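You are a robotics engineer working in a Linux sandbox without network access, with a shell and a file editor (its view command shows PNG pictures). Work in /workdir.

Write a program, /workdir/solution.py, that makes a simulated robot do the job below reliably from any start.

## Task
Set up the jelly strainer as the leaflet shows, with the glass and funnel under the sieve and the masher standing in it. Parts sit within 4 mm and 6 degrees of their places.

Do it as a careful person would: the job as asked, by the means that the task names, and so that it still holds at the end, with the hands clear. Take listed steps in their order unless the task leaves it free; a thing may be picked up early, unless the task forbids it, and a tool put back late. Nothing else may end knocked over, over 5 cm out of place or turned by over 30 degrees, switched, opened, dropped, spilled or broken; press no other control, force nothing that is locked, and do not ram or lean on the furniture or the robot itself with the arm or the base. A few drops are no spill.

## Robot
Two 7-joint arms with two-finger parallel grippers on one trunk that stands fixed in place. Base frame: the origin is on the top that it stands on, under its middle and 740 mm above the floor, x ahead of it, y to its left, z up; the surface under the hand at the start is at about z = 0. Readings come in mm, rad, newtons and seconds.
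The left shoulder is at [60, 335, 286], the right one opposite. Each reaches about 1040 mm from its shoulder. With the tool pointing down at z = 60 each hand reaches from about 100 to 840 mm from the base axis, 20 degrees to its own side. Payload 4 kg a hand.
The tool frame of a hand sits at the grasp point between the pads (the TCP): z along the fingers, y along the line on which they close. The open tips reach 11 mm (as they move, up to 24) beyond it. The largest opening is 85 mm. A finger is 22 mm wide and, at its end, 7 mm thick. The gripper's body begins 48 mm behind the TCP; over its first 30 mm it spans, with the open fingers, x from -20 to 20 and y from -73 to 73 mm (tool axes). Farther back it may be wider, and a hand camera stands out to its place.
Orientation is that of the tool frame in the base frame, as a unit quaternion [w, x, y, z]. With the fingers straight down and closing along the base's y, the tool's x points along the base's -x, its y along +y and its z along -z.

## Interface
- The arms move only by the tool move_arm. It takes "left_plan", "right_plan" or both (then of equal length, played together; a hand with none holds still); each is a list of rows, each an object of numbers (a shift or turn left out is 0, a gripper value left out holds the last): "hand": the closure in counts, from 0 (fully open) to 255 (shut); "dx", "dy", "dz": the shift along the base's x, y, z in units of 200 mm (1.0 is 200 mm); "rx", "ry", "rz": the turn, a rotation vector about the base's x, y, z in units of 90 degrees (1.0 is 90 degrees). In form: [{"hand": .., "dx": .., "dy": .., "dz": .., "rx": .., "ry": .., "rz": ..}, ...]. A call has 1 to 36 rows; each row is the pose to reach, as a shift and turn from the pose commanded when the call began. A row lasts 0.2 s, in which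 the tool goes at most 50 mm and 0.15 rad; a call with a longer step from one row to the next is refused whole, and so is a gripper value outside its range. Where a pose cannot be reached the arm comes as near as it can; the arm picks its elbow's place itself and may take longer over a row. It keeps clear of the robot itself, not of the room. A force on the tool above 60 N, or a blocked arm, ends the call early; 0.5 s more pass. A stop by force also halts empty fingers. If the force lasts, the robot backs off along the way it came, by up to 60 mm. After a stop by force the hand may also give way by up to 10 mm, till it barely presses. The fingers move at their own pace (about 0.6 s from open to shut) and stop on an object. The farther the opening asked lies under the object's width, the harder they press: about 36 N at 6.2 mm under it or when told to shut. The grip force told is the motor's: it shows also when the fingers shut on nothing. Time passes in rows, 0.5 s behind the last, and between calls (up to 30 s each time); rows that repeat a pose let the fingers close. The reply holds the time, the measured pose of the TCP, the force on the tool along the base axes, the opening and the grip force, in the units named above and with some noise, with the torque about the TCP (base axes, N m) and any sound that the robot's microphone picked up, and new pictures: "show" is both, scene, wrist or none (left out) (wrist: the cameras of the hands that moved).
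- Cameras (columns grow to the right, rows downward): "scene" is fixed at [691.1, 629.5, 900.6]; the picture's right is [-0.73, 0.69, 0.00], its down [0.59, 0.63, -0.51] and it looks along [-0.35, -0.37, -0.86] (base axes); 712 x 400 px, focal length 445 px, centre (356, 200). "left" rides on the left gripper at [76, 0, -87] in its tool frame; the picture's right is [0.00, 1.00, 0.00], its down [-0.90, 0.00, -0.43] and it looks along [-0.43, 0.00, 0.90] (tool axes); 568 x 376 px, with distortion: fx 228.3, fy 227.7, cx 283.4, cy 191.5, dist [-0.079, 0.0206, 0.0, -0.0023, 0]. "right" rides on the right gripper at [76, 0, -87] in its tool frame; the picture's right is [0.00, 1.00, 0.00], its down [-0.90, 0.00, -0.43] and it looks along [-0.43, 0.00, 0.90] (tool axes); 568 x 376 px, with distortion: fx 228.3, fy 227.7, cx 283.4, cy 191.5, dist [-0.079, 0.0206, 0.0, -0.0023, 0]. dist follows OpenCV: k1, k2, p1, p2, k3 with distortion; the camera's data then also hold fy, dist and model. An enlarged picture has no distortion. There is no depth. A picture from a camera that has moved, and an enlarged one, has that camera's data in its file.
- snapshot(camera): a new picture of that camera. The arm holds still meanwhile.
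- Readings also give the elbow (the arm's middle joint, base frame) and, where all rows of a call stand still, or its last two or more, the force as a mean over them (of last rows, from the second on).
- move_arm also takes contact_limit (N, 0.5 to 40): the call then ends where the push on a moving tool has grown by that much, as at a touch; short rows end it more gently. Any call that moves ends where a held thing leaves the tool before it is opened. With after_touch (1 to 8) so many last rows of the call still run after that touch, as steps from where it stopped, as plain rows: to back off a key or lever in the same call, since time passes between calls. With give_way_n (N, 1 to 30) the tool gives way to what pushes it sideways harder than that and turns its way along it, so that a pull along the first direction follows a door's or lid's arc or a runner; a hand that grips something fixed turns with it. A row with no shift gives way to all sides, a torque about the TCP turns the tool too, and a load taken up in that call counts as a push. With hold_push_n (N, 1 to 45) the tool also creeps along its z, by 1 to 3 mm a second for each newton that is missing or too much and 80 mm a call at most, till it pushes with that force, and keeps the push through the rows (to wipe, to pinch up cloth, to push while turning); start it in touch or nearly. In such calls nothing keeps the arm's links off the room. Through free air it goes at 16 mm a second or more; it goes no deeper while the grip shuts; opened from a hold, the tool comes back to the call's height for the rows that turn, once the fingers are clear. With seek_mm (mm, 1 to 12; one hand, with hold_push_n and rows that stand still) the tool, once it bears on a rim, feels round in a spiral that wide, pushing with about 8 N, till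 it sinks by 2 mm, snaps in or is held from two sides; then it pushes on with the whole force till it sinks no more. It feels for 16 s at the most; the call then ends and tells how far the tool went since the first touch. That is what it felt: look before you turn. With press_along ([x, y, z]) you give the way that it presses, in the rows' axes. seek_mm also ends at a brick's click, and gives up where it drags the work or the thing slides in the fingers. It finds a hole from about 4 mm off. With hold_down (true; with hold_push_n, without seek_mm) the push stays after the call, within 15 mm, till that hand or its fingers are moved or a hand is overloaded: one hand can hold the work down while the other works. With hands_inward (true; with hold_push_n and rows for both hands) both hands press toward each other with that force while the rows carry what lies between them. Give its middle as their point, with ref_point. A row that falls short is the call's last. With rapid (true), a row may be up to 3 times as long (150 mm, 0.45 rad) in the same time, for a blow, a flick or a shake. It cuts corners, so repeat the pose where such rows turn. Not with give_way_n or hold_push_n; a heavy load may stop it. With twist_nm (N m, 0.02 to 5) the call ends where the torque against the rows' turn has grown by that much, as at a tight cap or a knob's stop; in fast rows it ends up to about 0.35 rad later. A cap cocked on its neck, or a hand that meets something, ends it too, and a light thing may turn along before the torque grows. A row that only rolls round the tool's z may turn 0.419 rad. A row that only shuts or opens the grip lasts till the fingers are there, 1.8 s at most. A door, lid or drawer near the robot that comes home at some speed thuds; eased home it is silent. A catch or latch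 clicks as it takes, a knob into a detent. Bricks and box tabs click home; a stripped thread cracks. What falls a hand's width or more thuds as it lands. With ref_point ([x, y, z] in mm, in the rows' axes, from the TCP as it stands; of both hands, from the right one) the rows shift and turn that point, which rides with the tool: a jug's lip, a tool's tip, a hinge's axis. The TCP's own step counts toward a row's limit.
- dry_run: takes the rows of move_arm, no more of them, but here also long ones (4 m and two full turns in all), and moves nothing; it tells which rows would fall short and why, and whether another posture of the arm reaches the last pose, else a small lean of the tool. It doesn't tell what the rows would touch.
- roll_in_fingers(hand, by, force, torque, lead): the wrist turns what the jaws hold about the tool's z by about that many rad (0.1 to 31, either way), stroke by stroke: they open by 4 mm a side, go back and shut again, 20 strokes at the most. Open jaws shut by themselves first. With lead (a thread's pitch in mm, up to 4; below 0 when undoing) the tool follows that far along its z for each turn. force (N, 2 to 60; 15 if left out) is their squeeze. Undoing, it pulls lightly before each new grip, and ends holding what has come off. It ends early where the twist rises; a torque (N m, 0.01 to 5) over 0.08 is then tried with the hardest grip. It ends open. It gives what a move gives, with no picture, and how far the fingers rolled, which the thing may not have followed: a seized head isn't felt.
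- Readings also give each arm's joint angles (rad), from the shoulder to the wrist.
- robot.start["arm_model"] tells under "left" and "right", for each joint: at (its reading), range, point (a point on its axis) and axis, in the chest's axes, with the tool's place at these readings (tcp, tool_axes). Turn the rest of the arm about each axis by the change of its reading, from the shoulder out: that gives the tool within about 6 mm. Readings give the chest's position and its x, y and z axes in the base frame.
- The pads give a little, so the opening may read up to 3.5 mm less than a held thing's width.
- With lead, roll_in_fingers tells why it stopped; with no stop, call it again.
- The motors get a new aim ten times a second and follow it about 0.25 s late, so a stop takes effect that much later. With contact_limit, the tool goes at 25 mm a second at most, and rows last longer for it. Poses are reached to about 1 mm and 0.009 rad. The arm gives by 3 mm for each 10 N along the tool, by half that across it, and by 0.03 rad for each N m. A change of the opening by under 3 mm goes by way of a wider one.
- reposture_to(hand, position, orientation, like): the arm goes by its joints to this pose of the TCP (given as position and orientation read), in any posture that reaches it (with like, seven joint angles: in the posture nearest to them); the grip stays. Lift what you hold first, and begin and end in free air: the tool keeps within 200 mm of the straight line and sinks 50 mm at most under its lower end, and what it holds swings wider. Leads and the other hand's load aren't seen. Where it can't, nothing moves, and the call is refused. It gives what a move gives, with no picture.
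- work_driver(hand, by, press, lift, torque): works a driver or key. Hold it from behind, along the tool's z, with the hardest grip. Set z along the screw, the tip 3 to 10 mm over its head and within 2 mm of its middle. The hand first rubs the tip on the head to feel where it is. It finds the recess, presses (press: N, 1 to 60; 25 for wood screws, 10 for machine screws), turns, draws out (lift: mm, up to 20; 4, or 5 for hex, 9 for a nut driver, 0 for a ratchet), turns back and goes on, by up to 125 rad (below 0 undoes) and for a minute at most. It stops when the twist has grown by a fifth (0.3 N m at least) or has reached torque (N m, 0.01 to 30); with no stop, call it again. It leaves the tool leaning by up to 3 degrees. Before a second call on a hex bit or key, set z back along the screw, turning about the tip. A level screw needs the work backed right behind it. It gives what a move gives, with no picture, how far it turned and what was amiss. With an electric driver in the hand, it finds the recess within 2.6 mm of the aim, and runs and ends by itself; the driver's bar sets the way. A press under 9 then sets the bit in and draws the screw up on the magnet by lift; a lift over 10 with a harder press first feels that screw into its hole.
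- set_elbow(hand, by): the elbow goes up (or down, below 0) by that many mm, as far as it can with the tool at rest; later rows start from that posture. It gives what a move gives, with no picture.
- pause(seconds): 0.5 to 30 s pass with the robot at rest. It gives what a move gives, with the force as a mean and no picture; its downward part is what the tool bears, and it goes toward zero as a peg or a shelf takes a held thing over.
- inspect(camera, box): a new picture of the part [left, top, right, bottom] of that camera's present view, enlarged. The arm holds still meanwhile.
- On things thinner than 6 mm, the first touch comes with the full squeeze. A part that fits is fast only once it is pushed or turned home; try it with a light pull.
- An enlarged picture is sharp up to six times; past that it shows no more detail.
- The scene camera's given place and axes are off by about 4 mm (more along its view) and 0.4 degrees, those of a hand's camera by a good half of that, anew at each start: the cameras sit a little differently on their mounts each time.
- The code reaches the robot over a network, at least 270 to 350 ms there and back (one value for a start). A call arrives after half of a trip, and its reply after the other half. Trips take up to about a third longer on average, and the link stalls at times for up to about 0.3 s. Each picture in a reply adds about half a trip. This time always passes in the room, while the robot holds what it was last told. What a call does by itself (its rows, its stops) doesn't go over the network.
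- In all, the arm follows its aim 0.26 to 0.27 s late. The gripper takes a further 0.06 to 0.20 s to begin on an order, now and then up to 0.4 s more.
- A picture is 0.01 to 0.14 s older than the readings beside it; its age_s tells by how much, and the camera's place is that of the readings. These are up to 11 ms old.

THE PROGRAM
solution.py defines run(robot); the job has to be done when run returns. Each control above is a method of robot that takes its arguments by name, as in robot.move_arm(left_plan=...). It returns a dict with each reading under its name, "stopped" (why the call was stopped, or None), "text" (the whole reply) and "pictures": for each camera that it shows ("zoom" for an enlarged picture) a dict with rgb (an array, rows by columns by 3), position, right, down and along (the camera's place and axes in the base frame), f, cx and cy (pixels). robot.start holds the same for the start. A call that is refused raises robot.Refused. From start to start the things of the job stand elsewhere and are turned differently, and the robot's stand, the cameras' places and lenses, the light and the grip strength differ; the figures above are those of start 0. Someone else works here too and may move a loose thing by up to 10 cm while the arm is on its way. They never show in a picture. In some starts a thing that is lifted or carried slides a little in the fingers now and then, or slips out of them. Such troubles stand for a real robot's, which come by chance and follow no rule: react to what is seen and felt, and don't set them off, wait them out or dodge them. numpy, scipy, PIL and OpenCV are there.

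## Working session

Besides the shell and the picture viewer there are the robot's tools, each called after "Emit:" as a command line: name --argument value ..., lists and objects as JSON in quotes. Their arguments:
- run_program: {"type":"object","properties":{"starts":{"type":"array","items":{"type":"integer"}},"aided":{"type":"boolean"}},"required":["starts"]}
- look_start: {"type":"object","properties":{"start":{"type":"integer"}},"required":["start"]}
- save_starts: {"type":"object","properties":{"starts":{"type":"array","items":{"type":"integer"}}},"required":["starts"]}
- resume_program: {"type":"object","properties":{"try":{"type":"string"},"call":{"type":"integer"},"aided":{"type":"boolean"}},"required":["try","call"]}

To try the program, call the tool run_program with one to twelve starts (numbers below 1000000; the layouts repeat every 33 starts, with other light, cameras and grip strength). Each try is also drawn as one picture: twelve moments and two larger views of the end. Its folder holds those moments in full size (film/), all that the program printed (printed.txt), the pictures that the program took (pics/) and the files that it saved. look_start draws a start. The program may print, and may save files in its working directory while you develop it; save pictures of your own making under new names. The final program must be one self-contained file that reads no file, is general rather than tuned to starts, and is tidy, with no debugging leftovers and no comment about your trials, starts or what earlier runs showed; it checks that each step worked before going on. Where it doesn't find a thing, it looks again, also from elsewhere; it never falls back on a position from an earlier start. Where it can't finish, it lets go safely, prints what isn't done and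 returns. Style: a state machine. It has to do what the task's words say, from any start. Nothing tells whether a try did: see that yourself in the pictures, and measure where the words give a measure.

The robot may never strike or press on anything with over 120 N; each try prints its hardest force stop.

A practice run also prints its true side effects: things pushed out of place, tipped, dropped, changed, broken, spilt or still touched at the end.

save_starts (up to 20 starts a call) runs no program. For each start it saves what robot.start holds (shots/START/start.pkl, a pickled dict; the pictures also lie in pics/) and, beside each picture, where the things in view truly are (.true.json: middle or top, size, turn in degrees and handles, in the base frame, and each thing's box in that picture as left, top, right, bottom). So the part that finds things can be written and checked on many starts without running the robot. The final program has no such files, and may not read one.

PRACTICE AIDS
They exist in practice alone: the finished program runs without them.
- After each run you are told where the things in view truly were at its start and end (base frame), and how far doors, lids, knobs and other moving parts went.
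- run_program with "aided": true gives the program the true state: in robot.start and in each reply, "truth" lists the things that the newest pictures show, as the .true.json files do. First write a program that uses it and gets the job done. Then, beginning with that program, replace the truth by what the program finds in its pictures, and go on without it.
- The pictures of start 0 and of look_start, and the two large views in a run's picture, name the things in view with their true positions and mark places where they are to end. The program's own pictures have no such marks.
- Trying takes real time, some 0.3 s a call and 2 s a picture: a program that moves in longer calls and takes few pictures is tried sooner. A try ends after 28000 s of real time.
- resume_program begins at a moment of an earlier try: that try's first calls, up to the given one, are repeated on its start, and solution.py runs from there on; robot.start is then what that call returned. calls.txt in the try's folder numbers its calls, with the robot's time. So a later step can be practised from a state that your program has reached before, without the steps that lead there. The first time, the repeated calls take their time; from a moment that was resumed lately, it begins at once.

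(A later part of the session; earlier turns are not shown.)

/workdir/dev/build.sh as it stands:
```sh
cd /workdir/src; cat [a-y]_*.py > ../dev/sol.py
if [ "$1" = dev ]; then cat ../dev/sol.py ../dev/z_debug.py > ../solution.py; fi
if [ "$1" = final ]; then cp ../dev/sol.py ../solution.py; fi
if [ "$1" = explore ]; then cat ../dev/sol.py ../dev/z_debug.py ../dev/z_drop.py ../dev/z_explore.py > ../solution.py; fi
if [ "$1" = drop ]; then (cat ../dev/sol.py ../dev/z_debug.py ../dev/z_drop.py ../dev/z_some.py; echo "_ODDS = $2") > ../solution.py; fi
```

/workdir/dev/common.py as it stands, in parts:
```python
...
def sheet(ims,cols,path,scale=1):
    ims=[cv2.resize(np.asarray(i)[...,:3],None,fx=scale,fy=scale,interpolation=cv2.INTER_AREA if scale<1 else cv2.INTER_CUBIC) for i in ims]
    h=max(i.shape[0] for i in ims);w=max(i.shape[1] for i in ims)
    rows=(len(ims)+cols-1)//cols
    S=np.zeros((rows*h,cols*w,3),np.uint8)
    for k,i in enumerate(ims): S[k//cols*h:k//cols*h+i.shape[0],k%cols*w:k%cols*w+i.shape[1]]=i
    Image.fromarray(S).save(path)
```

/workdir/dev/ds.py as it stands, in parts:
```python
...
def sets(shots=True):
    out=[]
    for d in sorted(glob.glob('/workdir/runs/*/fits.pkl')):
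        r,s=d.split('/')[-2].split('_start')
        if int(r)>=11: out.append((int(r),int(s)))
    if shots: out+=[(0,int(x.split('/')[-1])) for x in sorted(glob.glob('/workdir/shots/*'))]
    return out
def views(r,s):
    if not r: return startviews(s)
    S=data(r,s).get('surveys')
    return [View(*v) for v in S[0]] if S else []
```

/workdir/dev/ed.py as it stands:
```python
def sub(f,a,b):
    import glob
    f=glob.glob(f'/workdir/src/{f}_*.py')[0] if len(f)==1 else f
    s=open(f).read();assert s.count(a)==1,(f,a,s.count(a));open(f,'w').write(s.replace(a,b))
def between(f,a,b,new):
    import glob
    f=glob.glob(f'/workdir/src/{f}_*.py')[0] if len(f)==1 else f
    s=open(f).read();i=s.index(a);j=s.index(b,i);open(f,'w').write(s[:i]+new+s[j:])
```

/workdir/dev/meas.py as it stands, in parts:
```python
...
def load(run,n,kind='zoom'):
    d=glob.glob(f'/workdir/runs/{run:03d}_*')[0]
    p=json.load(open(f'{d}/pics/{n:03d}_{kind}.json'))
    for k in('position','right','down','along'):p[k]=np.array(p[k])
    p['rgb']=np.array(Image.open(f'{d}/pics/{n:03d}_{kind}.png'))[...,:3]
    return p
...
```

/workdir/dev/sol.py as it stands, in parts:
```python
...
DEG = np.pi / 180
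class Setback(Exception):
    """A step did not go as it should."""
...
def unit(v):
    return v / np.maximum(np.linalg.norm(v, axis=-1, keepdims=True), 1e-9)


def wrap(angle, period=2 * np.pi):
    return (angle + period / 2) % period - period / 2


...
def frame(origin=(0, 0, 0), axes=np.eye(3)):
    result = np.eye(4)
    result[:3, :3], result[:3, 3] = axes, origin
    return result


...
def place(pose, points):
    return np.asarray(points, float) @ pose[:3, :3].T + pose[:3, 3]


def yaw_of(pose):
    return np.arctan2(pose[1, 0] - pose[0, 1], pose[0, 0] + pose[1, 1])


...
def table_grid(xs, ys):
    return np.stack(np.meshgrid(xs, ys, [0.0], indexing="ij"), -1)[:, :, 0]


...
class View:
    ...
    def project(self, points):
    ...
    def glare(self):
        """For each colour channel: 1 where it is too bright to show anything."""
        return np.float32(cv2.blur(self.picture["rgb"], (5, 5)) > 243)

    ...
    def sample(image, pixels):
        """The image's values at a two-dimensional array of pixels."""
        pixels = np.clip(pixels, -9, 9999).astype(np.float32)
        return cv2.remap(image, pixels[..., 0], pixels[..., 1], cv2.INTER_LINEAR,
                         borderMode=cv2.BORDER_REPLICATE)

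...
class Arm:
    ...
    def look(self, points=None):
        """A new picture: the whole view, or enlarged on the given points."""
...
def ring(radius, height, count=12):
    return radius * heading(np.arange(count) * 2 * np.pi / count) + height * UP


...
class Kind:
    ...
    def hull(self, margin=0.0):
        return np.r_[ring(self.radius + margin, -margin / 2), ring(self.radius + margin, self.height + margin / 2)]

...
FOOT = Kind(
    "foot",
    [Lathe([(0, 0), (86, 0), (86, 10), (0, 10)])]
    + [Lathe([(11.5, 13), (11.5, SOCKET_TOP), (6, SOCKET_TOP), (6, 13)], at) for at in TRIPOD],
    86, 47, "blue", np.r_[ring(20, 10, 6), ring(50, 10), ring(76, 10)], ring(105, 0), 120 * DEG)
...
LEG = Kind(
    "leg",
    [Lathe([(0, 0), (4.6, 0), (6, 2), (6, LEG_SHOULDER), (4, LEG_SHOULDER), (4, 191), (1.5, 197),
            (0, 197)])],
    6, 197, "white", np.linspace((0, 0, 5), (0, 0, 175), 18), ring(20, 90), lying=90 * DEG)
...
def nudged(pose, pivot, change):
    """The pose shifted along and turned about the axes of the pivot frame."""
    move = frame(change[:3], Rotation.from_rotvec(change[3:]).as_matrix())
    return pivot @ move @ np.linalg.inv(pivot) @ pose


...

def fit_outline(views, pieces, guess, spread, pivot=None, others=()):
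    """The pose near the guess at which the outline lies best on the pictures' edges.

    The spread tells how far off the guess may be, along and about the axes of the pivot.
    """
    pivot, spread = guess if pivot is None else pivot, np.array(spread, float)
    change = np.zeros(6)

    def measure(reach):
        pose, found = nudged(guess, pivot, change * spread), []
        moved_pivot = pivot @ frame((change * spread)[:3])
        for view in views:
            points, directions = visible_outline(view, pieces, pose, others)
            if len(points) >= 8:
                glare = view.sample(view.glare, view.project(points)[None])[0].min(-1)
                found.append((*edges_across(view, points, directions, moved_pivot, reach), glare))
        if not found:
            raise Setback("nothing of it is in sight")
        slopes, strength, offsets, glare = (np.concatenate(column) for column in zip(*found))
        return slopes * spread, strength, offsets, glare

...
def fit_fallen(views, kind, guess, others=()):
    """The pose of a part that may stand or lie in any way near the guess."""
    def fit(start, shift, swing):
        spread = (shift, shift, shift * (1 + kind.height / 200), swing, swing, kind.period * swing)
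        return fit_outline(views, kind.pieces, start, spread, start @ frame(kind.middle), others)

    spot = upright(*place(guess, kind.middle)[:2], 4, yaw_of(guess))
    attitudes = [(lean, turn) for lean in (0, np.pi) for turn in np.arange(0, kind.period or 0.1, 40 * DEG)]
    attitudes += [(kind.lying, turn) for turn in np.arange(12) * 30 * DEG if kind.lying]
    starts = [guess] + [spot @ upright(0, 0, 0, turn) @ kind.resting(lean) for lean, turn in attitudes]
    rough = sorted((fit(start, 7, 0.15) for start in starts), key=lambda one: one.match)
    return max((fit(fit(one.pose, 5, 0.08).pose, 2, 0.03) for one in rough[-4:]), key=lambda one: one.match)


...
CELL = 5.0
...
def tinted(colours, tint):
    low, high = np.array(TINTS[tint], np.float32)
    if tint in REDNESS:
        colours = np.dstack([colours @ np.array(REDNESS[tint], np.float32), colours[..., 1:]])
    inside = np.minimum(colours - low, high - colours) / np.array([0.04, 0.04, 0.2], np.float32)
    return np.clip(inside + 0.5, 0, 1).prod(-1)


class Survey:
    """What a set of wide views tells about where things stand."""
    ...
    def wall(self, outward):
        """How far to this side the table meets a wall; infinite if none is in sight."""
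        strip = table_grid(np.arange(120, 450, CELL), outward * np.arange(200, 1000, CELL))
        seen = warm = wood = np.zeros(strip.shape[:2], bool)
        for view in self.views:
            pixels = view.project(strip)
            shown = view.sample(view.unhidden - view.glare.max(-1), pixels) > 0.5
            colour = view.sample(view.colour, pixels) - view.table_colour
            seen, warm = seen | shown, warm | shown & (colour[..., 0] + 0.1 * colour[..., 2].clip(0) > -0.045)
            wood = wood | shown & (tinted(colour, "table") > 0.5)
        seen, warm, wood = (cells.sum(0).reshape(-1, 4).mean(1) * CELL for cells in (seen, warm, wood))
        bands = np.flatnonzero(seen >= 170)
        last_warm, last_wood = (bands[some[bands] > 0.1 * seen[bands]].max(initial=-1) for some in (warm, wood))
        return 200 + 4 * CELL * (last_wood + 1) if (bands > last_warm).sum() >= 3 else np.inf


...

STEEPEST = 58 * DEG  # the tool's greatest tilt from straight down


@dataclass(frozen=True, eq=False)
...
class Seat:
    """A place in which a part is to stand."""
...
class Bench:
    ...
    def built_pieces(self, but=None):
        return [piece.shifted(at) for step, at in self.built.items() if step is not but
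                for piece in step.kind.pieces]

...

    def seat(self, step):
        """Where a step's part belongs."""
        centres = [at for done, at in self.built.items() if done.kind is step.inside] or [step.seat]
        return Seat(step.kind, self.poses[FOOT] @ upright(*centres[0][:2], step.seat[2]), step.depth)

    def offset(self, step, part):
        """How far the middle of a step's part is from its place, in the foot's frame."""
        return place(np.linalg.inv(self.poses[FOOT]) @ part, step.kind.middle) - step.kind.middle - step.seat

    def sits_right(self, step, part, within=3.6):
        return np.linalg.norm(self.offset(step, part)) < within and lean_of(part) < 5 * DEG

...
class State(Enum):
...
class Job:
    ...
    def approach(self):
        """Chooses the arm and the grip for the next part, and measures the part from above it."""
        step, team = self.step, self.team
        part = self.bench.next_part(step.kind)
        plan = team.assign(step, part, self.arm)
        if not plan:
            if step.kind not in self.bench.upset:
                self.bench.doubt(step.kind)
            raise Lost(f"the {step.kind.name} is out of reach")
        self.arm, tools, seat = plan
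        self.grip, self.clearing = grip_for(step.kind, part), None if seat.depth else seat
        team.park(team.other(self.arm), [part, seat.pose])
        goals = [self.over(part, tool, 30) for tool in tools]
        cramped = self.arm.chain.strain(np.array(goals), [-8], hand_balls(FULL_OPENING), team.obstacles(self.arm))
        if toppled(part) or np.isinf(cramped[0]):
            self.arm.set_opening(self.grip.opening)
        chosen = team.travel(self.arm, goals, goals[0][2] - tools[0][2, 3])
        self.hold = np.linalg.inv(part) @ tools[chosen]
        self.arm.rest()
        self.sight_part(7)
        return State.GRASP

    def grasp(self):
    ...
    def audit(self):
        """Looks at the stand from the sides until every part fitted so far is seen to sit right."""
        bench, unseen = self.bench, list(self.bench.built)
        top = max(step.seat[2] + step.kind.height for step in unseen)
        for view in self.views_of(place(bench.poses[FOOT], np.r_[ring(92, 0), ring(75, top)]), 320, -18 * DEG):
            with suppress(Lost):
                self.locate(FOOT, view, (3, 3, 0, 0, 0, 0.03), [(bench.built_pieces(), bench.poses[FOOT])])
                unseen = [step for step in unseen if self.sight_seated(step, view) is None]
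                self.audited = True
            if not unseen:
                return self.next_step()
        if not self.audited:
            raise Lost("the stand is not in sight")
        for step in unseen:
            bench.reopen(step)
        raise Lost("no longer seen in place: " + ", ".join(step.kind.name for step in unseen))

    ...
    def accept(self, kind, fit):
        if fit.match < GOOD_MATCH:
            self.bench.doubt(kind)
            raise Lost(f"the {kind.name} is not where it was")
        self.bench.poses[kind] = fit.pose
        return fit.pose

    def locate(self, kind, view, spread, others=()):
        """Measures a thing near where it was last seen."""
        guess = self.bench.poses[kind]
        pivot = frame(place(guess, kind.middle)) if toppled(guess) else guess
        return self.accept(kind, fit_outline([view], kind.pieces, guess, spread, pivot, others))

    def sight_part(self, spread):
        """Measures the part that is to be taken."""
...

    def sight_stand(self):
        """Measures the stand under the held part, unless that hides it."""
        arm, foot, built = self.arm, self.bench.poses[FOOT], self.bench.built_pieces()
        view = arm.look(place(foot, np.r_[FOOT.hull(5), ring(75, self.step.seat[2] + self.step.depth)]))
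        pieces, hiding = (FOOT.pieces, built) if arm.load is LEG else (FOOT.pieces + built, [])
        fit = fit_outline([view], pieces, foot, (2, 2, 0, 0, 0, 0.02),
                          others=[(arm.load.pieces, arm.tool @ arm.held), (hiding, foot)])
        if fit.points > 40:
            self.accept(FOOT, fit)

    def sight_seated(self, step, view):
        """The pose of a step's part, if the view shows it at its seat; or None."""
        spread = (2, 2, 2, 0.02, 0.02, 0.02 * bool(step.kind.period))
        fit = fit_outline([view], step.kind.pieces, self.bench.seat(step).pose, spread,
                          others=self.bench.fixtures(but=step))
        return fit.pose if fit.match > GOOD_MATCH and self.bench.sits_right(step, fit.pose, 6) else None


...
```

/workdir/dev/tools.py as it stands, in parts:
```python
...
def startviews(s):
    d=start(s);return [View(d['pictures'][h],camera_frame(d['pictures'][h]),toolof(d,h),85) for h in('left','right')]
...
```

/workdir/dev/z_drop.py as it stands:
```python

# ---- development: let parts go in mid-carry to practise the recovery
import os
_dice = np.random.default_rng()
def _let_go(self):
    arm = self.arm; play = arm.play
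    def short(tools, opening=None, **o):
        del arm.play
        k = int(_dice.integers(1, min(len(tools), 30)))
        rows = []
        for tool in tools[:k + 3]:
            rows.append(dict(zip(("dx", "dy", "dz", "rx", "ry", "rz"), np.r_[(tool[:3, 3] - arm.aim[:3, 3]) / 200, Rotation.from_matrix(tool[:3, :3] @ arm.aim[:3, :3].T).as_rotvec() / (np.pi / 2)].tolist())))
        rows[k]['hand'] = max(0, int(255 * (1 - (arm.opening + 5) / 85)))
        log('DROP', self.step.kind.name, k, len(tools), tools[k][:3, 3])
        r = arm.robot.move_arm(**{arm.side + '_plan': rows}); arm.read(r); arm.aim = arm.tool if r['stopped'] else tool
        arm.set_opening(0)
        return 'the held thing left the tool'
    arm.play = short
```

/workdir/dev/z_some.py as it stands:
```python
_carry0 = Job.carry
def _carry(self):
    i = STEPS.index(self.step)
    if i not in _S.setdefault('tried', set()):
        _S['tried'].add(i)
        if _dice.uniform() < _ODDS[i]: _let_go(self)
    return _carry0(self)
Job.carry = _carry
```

View /workdir/v/a.png

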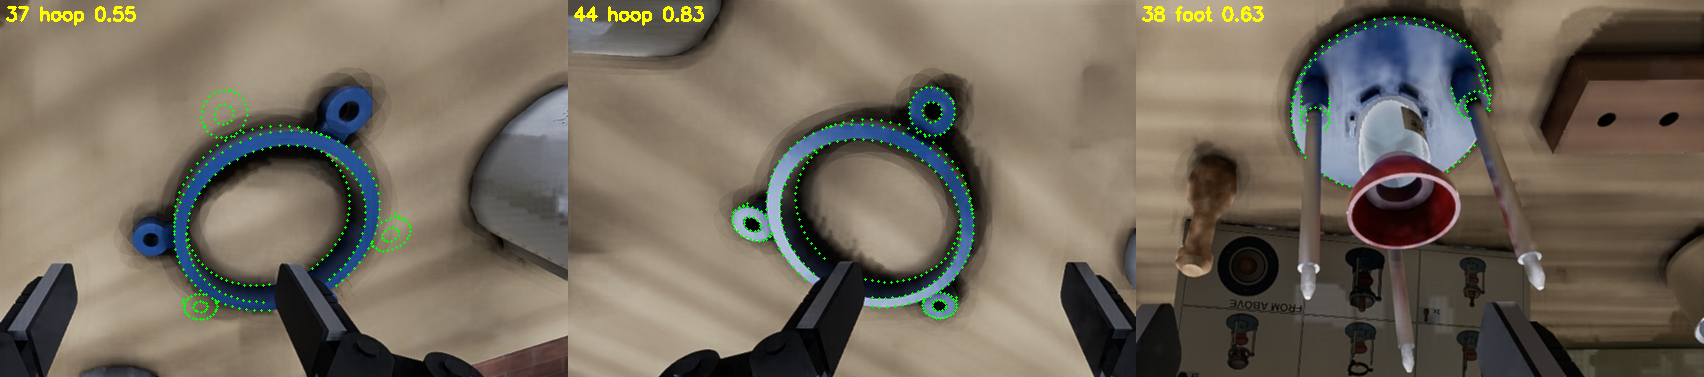

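```bash
cd /workdir/dev; cat > e1.py <<'E'
from ed import *
sub('e','''    change = np.zeros(6)

    def measure''','''    change = np.zeros(6)
    if spread[5] > 0.4:  # so wide a turn is searched in thirds
        starts = [nudged(guess, pivot, spread * (0, 0, 0, 0, 0, turn)) for turn in (0, 1.15, -1.15)]
        return best_of(fit_outline(views, pieces, start, spread * (1, 1, 1, 1, 1, 0.4), pivot, others)
                       for start in starts)

    def measure''')
sub('e','''def fit_outline(views''','''def best_of(fits):
    return max(fits, key=lambda fit: fit.match)


def fit_outline(views''')
sub('e','''    return max((fit(fit(one.pose, 5, 0.08).pose, 2, 0.03) for one in rough[-4:]), key=lambda one: one.match)''',
'''    return best_of(fit(fit(one.pose, 5, 0.08).pose, 2, 0.03) for one in rough[-4:])''')
between('g','''    def seat(self, step):''','''    def offset''','''    def seat(self, step):
        """Where a step's part goes: as near to its place as its play in the part under it allows."""
        centre = next((at for done, at in self.built.items() if done.kind is step.inside), step.seat)
        aside = (centre - step.seat) * (1, 1, 0)
        aside = unit(aside) * max(np.linalg.norm(aside) - PLAY, 0)
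        return Seat(step.kind, self.poses[FOOT] @ frame(step.seat + aside), step.depth)

''')
sub('g','''from straight down
''','''from straight down
PLAY = 1.2           # of the funnel, the sieve and the masher in the parts that bear them
''')
sub('g','within=3.6','within=3.2')
sub('i','''        self.sight_part(7)
        return State.GRASP
''','''        turned = abs(wrap(yaw_of(np.linalg.inv(part) @ self.sight_part(7))))
        if turned > 20 * DEG:
            raise Setback(f"the {step.kind.name} is turned otherwise than it seemed")
        return State.GRASP
''')
sub('i','''                self.locate(FOOT, view, (3, 3, 0, 0, 0, 0.03), [(bench.built_pieces(), bench.poses[FOOT])])
''','''                self.accept(FOOT, best_of(self.fit_stand(view, 3, whole) for whole in (True, False)))
''')
between('i','''    def sight_stand(self):''','''    def sight_seated''','''    def fit_stand(self, view, spread, whole):
        """The fit of the whole stand, or of what its parts leave in sight of the foot."""
        arm, foot, built = self.arm, self.bench.poses[FOOT], self.bench.built_pieces()
        hiding = ([] if whole else [(built, foot)]) + ([(arm.load.pieces, arm.tool @ arm.held)] if arm.load else [])
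        pieces = FOOT.pieces + (built if whole else [])
        return fit_outline([view], pieces, foot, (spread, spread, 0, 0, 0, spread / 100), others=hiding)

    def sight_stand(self):
        """Measures the stand under the held part, unless that hides it."""
        step = self.step
        view = self.arm.look(place(self.bench.poses[FOOT], np.r_[FOOT.hull(5), ring(75, step.seat[2] + step.depth)]))
        fit = self.fit_stand(view, 2, whole=step.kind is not LEG)
        if fit.points > 40:
            self.accept(FOOT, fit)

''')
E
python e1.py; sh build.sh; cat ds.py; cat w3.py; cat fe.py
```

```text
from tools import *
import functools,os
layout=functools.lru_cache(None)(layout)
def sets(shots=True):
    out=[]
    for d in sorted(glob.glob('/workdir/runs/*/fits.pkl')):
        r,s=d.split('/')[-2].split('_start')
        if int(r)>=11: out.append((int(r),int(s)))
    if shots: out+=[(0,int(x.split('/')[-1])) for x in sorted(glob.glob('/workdir/shots/*'))]
    return out
def views(r,s):
    if not r: return startviews(s)
    S=data(r,s).get('surveys')
    return [View(*v) for v in S[0]] if S else []
from tools import *
ims=[]
for s in (3,36,69,102,135,168,4,37,70,13,46,79):
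    V=startviews(s);S=Survey(V);print(s,S.table_end(1),S.table_end(-1),start(s)['left_position'],start(s)['left_elbow'],[t['centre'] for t in truth(s) if 'foot' in t['name']])
    v=V[0];im=v.picture['rgb'].copy();m=v.colour[...,0]>v.table_colour[0]-.045
    im[m]=im[m]*.7+[60,0,0]
    for u in v.project(table_grid(np.arange(120,451,30),np.arange(200,701,100))).reshape(-1,2): cv2.circle(im,tuple(int(a) for a in u),1,(0,255,0),-1)
    ims.append(im)
sheet(ims,4,'../v/a.png',.75)
from ds import *
import sys
def test(a):
    r,s=a;V=views(r,s);T=layout(s%33)
    if not V:return []
    B=Bench();S=Survey(V);rec={};of=S.fits
    def fits(k,*a):rec[k]=of(k,*a);return rec[k]
    S.fits=fits;B.take_stock(S,[Rod((60,y,0),(60,y,150),53) for y in(330,-330)],None);o=[]
    for k in rec:
        vis=max(v.sample(v.unhidden,v.project(place(T[k][0],k.body))[None]).mean() for v in V)
        if vis>.9 or r:
            lim=40 if k is LEAFLET else 15
            good=max([(c*f.match**2,c,f.match) for f,c in rec[k] if gap(f.pose,T[k][0])<lim],default=(0,0,0));bad=max([c*f.match**2 for f,c in rec[k] if gap(f.pose,T[k][0])>=lim]+[.01])
            p=B.poses.get(k);o.append((k.name,r,s,good[0]/bad,good[1],good[2],999 if p is None else gap(p,T[k][0]),0 if p is None or not k.period else abs(wrap(yaw_of(p)-yaw_of(T[k][0]),k.period))/DEG))
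    return o
if __name__=='__main__':
    from multiprocessing import Pool
    A=[a for a in sets() if bool(a[0])==(sys.argv[1]=='runs') and a[0]>=int((sys.argv[2:] or [0])[0])]
    with Pool(2) as P:R=sum(P.map(test,A,1),[])
    for k in dict.fromkeys(x[0] for x in R):
        X=[x for x in R if x[0]==k];ok=[x for x in X if x[3]>1]
        print(k,len(X),'wrong',len(X)-len(ok),'| ratio',' '.join(f'{x[1]}/{x[2]}:{x[3]:.1f}({x[4]:.2f},{x[5]:.2f})' for x in sorted(X,key=lambda x:x[3])[:5]),'| gap',' '.join(f'{x[2]}:{x[6]:.0f}' for x in sorted(ok,key=lambda x:-x[6])[:3]),'| yaw',' '.join(f'{x[2]}:{x[7]:.0f}' for x in sorted(ok,key=lambda x:-x[7])[:4] if x[7]))
```

```bash
cd /workdir/dev; cat > e1.py <<'E'
from ed import *
sub('i','''        turned = abs(wrap(yaw_of(np.linalg.inv(part) @ self.sight_part(7))))
        if turned > 20 * DEG:
''','''        if abs(yaw_of(np.linalg.inv(part) @ self.sight_part(7))) > 20 * DEG:
            self.bench.upset.setdefault(step.kind, [])
''')
E
python e1.py; sh build.sh; cat > w4.py <<'E'
from ds import *
import sol
def prof(self,outward):
    strip = table_grid(np.arange(120, 450, CELL), outward * np.arange(200, 1000, CELL))
    seen = warm = wood = np.zeros(strip.shape[:2], bool)
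    for view in self.views:
        pixels = view.project(strip)
        shown = view.sample(view.unhidden - view.glare.max(-1), pixels) > 0.5
        colour = view.sample(view.colour, pixels) - view.table_colour
        seen, warm = seen | shown, warm | shown & (colour[..., 0] + 0.1 * colour[..., 2].clip(0) > -0.045)
        wood = wood | shown & (tinted(colour, "table") > 0.5)
    return [cells.sum(0).reshape(-1, 4).mean(1) * CELL for cells in (seen, warm, wood)]
def wall(seen,warm,wood,lim):
    bands = np.flatnonzero(seen >= lim)
    last_warm, last_wood = (bands[some[bands] > 0.1 * seen[bands]].max(initial=-1) for some in (warm, wood))
    return 200 + 4 * CELL * (last_wood + 1) if (bands > last_warm).sum() >= 3 else np.inf
P={}
for r,s in sets():
    V=views(r,s)
    if not V: continue
    for n in ((2,99) if r else (2,)):
        S=Survey(V[:n])
        for o in(1,-1): P[r,s,n,o]=prof(S,o)
pickle.dump(P,open('/tmp/wall.pkl','wb'))
for k,p in sorted(P.items(),key=lambda x:(x[0][1]%33,x[0][3],x[0][2])):
    w=[wall(*p,l) for l in(100,120,140,170)]
    if min(w)<560: print(k[1]%33,k,w)
E
OMP_NUM_THREADS=1 python w4.py
```

```text
3 (14, 3, 2, 1) [np.float64(480.0), np.float64(480.0), np.float64(480.0), np.float64(480.0)]
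3 (16, 36, 2, 1) [np.float64(420.0), np.float64(200.0), inf, inf]
3 (20, 69, 2, 1) [np.float64(420.0), np.float64(420.0), np.float64(420.0), np.float64(420.0)]
3 (0, 102, 2, 1) [np.float64(420.0), np.float64(420.0), np.float64(420.0), np.float64(420.0)]
3 (0, 135, 2, 1) [np.float64(500.0), np.float64(500.0), np.float64(500.0), np.float64(500.0)]
3 (0, 168, 2, 1) [np.float64(420.0), np.float64(420.0), np.float64(420.0), np.float64(420.0)]
3 (0, 3, 2, 1) [np.float64(480.0), np.float64(480.0), np.float64(480.0), np.float64(480.0)]
3 (0, 36, 2, 1) [np.float64(420.0), np.float64(200.0), inf, inf]
3 (0, 69, 2, 1) [np.float64(420.0), np.float64(420.0), np.float64(420.0), np.float64(420.0)]
3 (14, 3, 99, 1) [np.float64(500.0), np.float64(500.0), np.float64(500.0), np.float64(500.0)]
3 (16, 36, 99, 1) [np.float64(420.0), np.float64(420.0), np.float64(420.0), np.float64(420.0)]
3 (20, 69, 99, 1) [np.float64(420.0), np.float64(420.0), np.float64(420.0), np.float64(420.0)]
24 (23, 57, 2, -1) [np.float64(340.0), inf, inf, inf]
24 (0, 57, 2, -1) [np.float64(340.0), inf, inf, inf]
```

```bash
cd /workdir/dev; cat > w5.py <<'E'
from ds import *
P=pickle.load(open('/tmp/wall.pkl','rb'))
for k in [(0,36,2,1),(0,69,2,1),(0,102,2,1),(0,168,2,1),(0,3,2,1),(0,57,2,-1),(0,24,2,-1)]:
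    print(k)
    for a in P[k]: print('  ',a.astype(int)[:34].tolist())
ims=[]
for s,i in ((36,0),(69,0),(3,0),(57,1),(24,1),(57,0)):
    V=startviews(s);v=V[i];im=v.picture['rgb'].copy()
    o=1 if s%33==3 else -1
    im[v.glare.max(-1)>0]=(255,150,255)
    for u in v.project(table_grid(np.arange(120,451,30),o*np.arange(200,901,100))).reshape(-1,2): cv2.circle(im,tuple(int(a) for a in u),2,(0,255,0),-1)
    ims.append(im);print(s,start(s)['left_position'],start(s)['right_position'])
sheet(ims,3,'../v/a.png',1)
E
OMP_NUM_THREADS=1 python w5.py
```

```text
(0, 36, 2, 1)
   [115, 115, 115, 115, 115, 115, 115, 115, 115, 115, 115, 115, 115, 115, 116, 120, 120, 120, 120, 120, 120, 120, 120, 120, 97, 65, 31, 2, 0, 0, 0, 0, 0, 0]
   [115, 115, 115, 115, 115, 115, 115, 115, 115, 115, 82, 1, 0, 0, 0, 0, 0, 0, 0, 0, 0, 0, 0, 0, 0, 0, 0, 0, 0, 0, 0, 0, 0, 0]
   [115, 115, 115, 115, 115, 115, 115, 115, 115, 115, 60, 6, 0, 0, 0, 0, 0, 0, 0, 0, 0, 0, 0, 0, 0, 0, 0, 0, 0, 0, 0, 0, 0, 0]
(0, 69, 2, 1)
   [290, 290, 290, 290, 290, 290, 290, 290, 290, 290, 290, 290, 290, 293, 295, 295, 295, 295, 295, 295, 295, 295, 295, 295, 295, 295, 295, 291, 263, 231, 197, 162, 127, 92]
   [290, 290, 290, 290, 290, 290, 290, 290, 290, 290, 73, 0, 0, 0, 0, 0, 0, 0, 0, 0, 0, 0, 0, 0, 0, 0, 0, 0, 0, 0, 0, 0, 0, 0]
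   [290, 290, 290, 290, 290, 290, 290, 290, 290, 290, 83, 6, 0, 0, 0, 0, 0, 0, 0, 0, 0, 0, 0, 0, 0, 0, 0, 0, 0, 0, 0, 0, 0, 0]
(0, 102, 2, 1)
   [290, 290, 290, 290, 290, 290, 290, 290, 290, 290, 290, 290, 290, 295, 295, 295, 295, 295, 295, 295, 295, 295, 295, 295, 295, 295, 295, 292, 267, 233, 201, 167, 132, 97]
   [290, 290, 290, 290, 290, 290, 290, 290, 290, 290, 101, 0, 0, 0, 0, 0, 0, 0, 0, 0, 0, 0, 0, 0, 0, 0, 0, 0, 0, 0, 0, 0, 0, 0]
   [290, 290, 290, 290, 290, 290, 290, 290, 290, 290, 85, 0, 0, 0, 0, 0, 0, 0, 0, 0, 0, 0, 0, 0, 0, 0, 0, 0, 0, 0, 0, 0, 0, 0]
(0, 168, 2, 1)
   [290, 290, 290, 290, 290, 290, 290, 290, 290, 290, 290, 290, 290, 290, 295, 295, 295, 295, 295, 295, 295, 295, 295, 295, 295, 295, 295, 291, 263, 232, 197, 163, 128, 93]
   [290, 290, 290, 290, 290, 290, 290, 290, 290, 290, 36, 0, 0, 0, 0, 0, 0, 0, 0, 0, 0, 0, 0, 0, 0, 0, 0, 0, 0, 0, 0, 0, 0, 0]
   [290, 290, 290, 290, 290, 290, 290, 290, 290, 290, 96, 1, 0, 0, 0, 0, 0, 0, 0, 0, 0, 0, 0, 0, 0, 0, 0, 0, 0, 0, 0, 0, 0, 0]
(0, 3, 2, 1)
   [250, 250, 250, 250, 250, 250, 250, 250, 250, 250, 250, 250, 250, 250, 250, 250, 253, 255, 255, 255, 255, 255, 255, 255, 255, 251, 223, 191, 157, 122, 87, 52, 17, 0]
   [250, 250, 250, 250, 250, 250, 250, 250, 250, 250, 242, 196, 33, 5, 1, 0, 0, 0, 0, 0, 0, 0, 0, 0, 0, 0, 0, 0, 0, 0, 0, 0, 0, 0]
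   [250, 250, 250, 250, 250, 250, 250, 250, 250, 250, 132, 152, 212, 102, 2, 0, 0, 0, 0, 0, 0, 0, 0, 0, 0, 0, 0, 0, 0, 0, 0, 0, 0, 0]
(0, 57, 2, -1)
   [185, 182, 162, 167, 176, 165, 140, 133, 131, 117, 78, 7, 0, 0, 0, 0, 0, 0, 0, 0, 0, 0, 0, 0, 2, 52, 16, 0, 0, 0, 0, 0, 0, 0]
   [185, 182, 162, 167, 151, 71, 17, 0, 0, 2, 0, 0, 0, 0, 0, 0, 0, 0, 0, 0, 0, 0, 0, 0, 0, 36, 16, 0, 0, 0, 0, 0, 0, 0]
   [162, 153, 130, 147, 145, 70, 17, 0, 0, 1, 0, 0, 0, 0, 0, 0, 0, 0, 0, 0, 0, 0, 0, 0, 0, 1, 0, 0, 0, 0, 0, 0, 0, 0]
(0, 24, 2, -1)
   [210, 210, 210, 210, 210, 210, 210, 210, 213, 215, 215, 215, 215, 215, 215, 215, 215, 215, 215, 208, 177, 143, 108, 73, 37, 5, 0, 0, 0, 0, 0, 0, 0, 0]
   [210, 210, 210, 210, 198, 125, 96, 87, 87, 93, 121, 191, 215, 215, 215, 215, 215, 215, 215, 208, 177, 143, 108, 73, 37, 5, 0, 0, 0, 0, 0, 0, 0, 0]
   [210, 210, 210, 210, 196, 122, 95, 86, 83, 86, 98, 146, 170, 188, 181, 170, 175, 168, 157, 143, 150, 140, 96, 73, 36, 3, 0, 0, 0, 0, 0, 0, 0, 0]
36 [499.1, 335.0, 244.4] [450.7, -485.3, 336.4]
69 [364.2, 257.7, 390.4] [369.6, -466.6, 331.3]
3 [373.9, 335.2, 276.1] [431.2, -616.6, 276.3]
57 [439.8, 134.2, 273.3] [424.0, -178.1, 338.3]
24 [437.5, 141.7, 305.3] [423.2, -180.1, 314.9]
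57 [439.8, 134.2, 273.3] [424.0, -178.1, 338.3]
```

View /workdir/v/a.png

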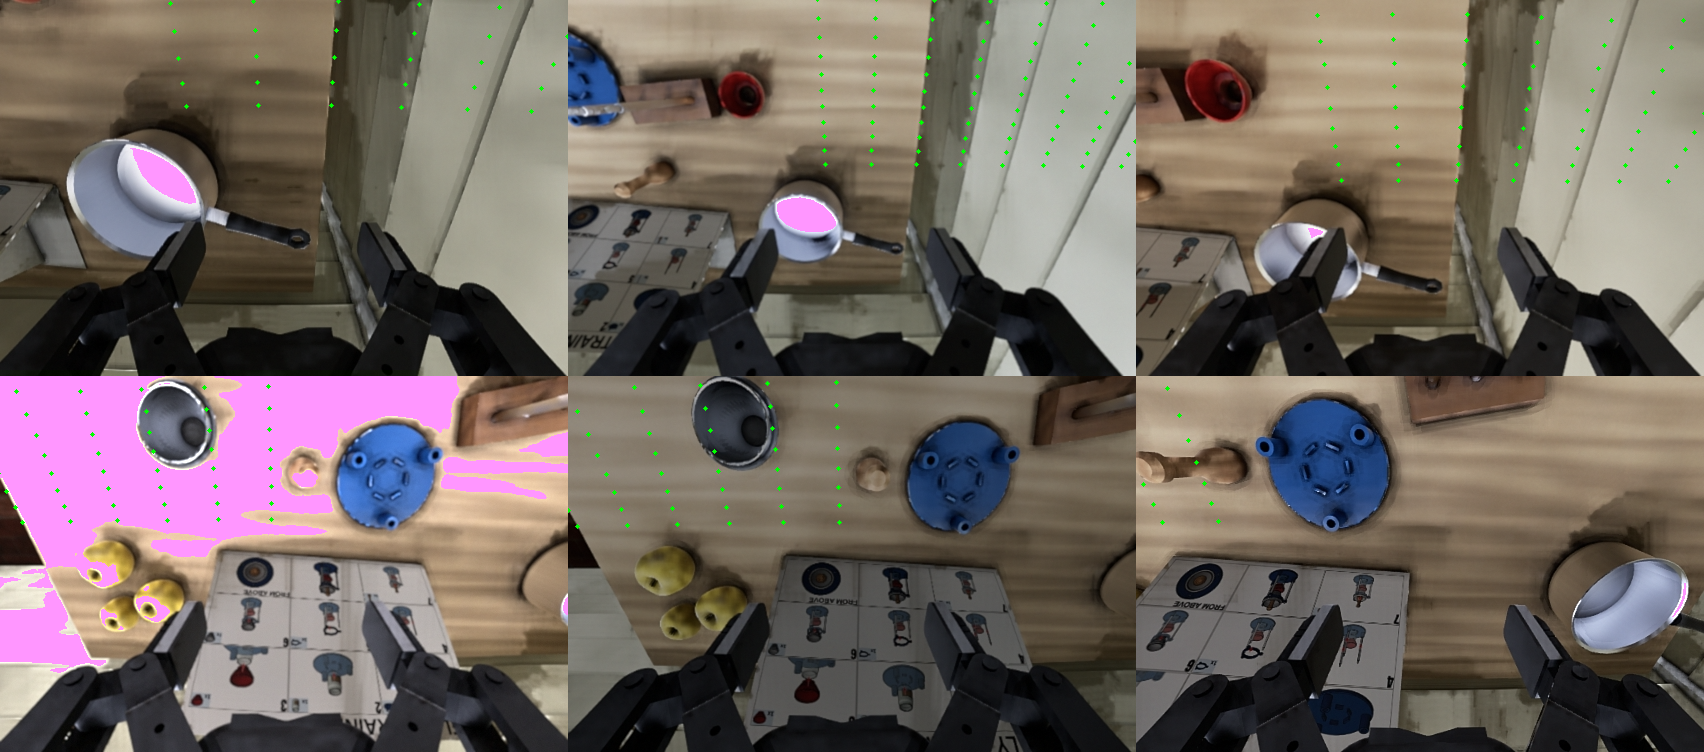

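```bash
cd /workdir/dev; cat > e1.py <<'E'
from ed import *
sub('f','np.arange(120, 450, CELL), outward * np.arange(200, 1000, CELL)','np.arange(120, 480, CELL), outward * np.arange(200, 1200, CELL)')
sub('f','seen >= 170','seen >= 60')
sub('f','(bands > last_warm).sum() >= 3','(bands > last_warm).sum() >= 8')
E
python e1.py; sh build.sh; cat > w6.py <<'E'
from ds import *
P=pickle.load(open('/tmp/wall.pkl','rb'))
def wall(seen,warm,wood,lim):
    bands = np.flatnonzero(seen >= lim)
    last_warm, last_wood = (bands[some[bands] > 0.1 * seen[bands]].max(initial=-1) for some in (warm, wood))
    return 200 + 4 * CELL * (last_wood + 1) if (bands > last_warm).sum() >= 3 else np.inf
O={}
for r,s in sets():
    V=views(r,s)
    if not V: continue
    for n in ((99,) if r else (2,)):
        S=Survey(V[:n])
        for o in(1,-1):
            a,b=wall(*P[r,s,n,o],100),S.wall(o)
            O.setdefault((s%33,o,n),[]).append((s,a,b))
for k in sorted(O):
    if min(min(x[1:]) for x in O[k])<np.inf: print(k,' '.join(f'{s}:{a:.0f}>{b:.0f}' for s,a,b in O[k]))
E
OMP_NUM_THREADS=1 python w6.py
```

```text
(0, -1, 99) 0:880>880
(1, 1, 2) 1:800>800 67:820>820
(1, 1, 99) 1:800>800 100:980>inf
(2, 1, 2) 2:800>inf 68:800>800
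(2, 1, 99) 35:820>820 101:800>800
(3, 1, 2) 102:420>420 135:500>500 168:420>420 3:480>480 36:420>440 69:420>420
(3, 1, 99) 3:500>480 36:420>420 69:420>420
(4, 1, 99) 4:680>680 37:700>720
(5, -1, 99) 5:640>640 104:640>640
(5, 1, 2) 5:inf>inf 71:780>inf
(6, -1, 99) 6:1000>inf 105:640>640
(7, 1, 2) 7:760>inf 73:inf>inf
(7, 1, 99) 7:760>760 7:760>760 7:760>760 40:760>760
(8, 1, 99) 8:720>720 107:800>800
(9, 1, 99) 9:820>820
(10, 1, 2) 10:900>900 43:900>inf 76:920>920
(10, 1, 99) 10:900>inf 109:920>920
(11, 1, 2) 11:860>860 44:860>860 77:860>860
(11, 1, 99) 11:960>960
(12, 1, 2) 12:800>800 45:820>820 78:800>800
(12, 1, 99) 12:820>820 111:820>820
(13, 1, 99) 13:620>620 112:620>620
(14, -1, 99) 14:620>620
(14, 1, 2) 14:780>inf 47:inf>inf 80:inf>inf
(15, 1, 2) 15:820>inf 48:inf>inf 81:800>800
(15, 1, 99) 15:820>820 48:920>inf
(16, 1, 99) 16:820>820
(17, -1, 99) 17:640>640
(18, -1, 99) 18:640>620
(19, 1, 99) 19:820>820
(21, 1, 2) 21:660>inf 54:inf>inf
(21, 1, 99) 21:660>660
(22, -1, 99) 22:900>900
(22, 1, 2) 22:inf>inf 55:780>inf
(23, 1, 99) 23:660>660
(24, -1, 2) 24:inf>inf 57:340>inf
(24, 1, 99) 24:700>700 57:720>720
(25, -1, 99) 25:640>640
(25, 1, 2) 25:inf>inf 58:inf>840
(26, 1, 99) 26:720>720
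(27, 1, 99) 27:720>720
(28, -1, 99) 28:900>900
(28, 1, 2) 28:inf>inf 61:760>inf
(29, 1, 99) 29:820>820 29:820>1020
(30, 1, 99) 30:720>720
(31, -1, 99) 31:900>900
(32, 1, 99) 32:720>720
```

```bash
cd /workdir/dev; cat > e1.py <<'E'
from ed import *
sub('f','''        return 200 + 4 * CELL * (last_wood + 1) if (bands > last_warm).sum() >= 8 else np.inf''','''        return 200 + 4 * CELL * (min(last_wood, last_warm) + 1) if (bands > last_warm).sum() >= 8 else np.inf''')
E
python e1.py; sh build.sh; OMP_NUM_THREADS=1 python w6.py | grep -E "^\((3|29|8|13|14|5|17|18|25|6|23|21),"; awk 'length>116{print FILENAME": "FNR": "length": "$0}' ../src/*.py; python -m pyflakes sol.py 2>&1 | head; nproc
```

```text
(3, 1, 2) 102:420>420 135:500>500 168:420>420 3:480>460 36:420>420 69:420>420
(3, 1, 99) 3:500>460 36:420>420 69:420>420
(5, -1, 99) 5:640>640 104:640>640
(5, 1, 2) 5:inf>inf 71:780>inf
(6, -1, 99) 6:1000>inf 105:640>640
(8, 1, 99) 8:720>720 107:800>760
(13, 1, 99) 13:620>620 112:620>600
(14, -1, 99) 14:620>620
(14, 1, 2) 14:780>inf 47:inf>inf 80:inf>inf
(17, -1, 99) 17:640>640
(18, -1, 99) 18:640>620
(21, 1, 2) 21:660>inf 54:inf>inf
(21, 1, 99) 21:660>660
(23, 1, 99) 23:660>660
(25, -1, 99) 25:640>640
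(25, 1, 2) 25:inf>inf 58:inf>840
(29, 1, 99) 29:820>780 29:820>780
../src/c_motion.py: 304: 120:         if leaning and abs(self.joints[2]) < 1.5 and slack[0] > 0 and self.chain.room(joints, balls, obstacles)[0] > 10:
../src/e_fit.py: 109: 118:     return Fit(nudged(guess, pivot, change * spread), np.average(weights[best], weights=1 - 0.8 * glare), len(slopes))
../src/f_find.py: 80: 119:         best[clearance(taken, TABLE[:, :, None] + (40 if lying else 5) * UP, 0) < np.clip(kind.radius - 10, 5, 20)] = 0
../src/f_find.py: 99: 121:         spread = (6 + kind.radius / 25,) * 2 + (0, 0, 0, 24 / kind.radius if kind.period >= np.pi else kind.period / 3.4)
../src/f_find.py: 119: 120:         return [(fit_fallen(self.nearest_views(kind, guess), kind, guess, others), colour) for guess, colour in guesses]
../src/h_plan.py: 105: 120:                 putting = self.hovers(arm, poses, seat, np.linalg.inv(hold), balls, obstacles)[1].min(1, initial=np.inf)
../src/h_plan.py: 109: 118:             costs += 500 * (np.linalg.norm(np.c_[(takes - pose)[:, :3], 60 * wrap(takes - pose)[:, 3:]], axis=1) < 25)
../src/h_plan.py: 115: 123:             if self.way(arm, arm.chain.posture(start)[0][0], start[0], cheapest(hovers, strains[0], 3), loaded, obstacles):
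../src/i_job.py: 364: 117:         view = self.arm.look(place(self.bench.poses[FOOT], np.r_[FOOT.hull(5), ring(75, step.seat[2] + step.depth)]))
python3.13: No module named pyflakes
2
```

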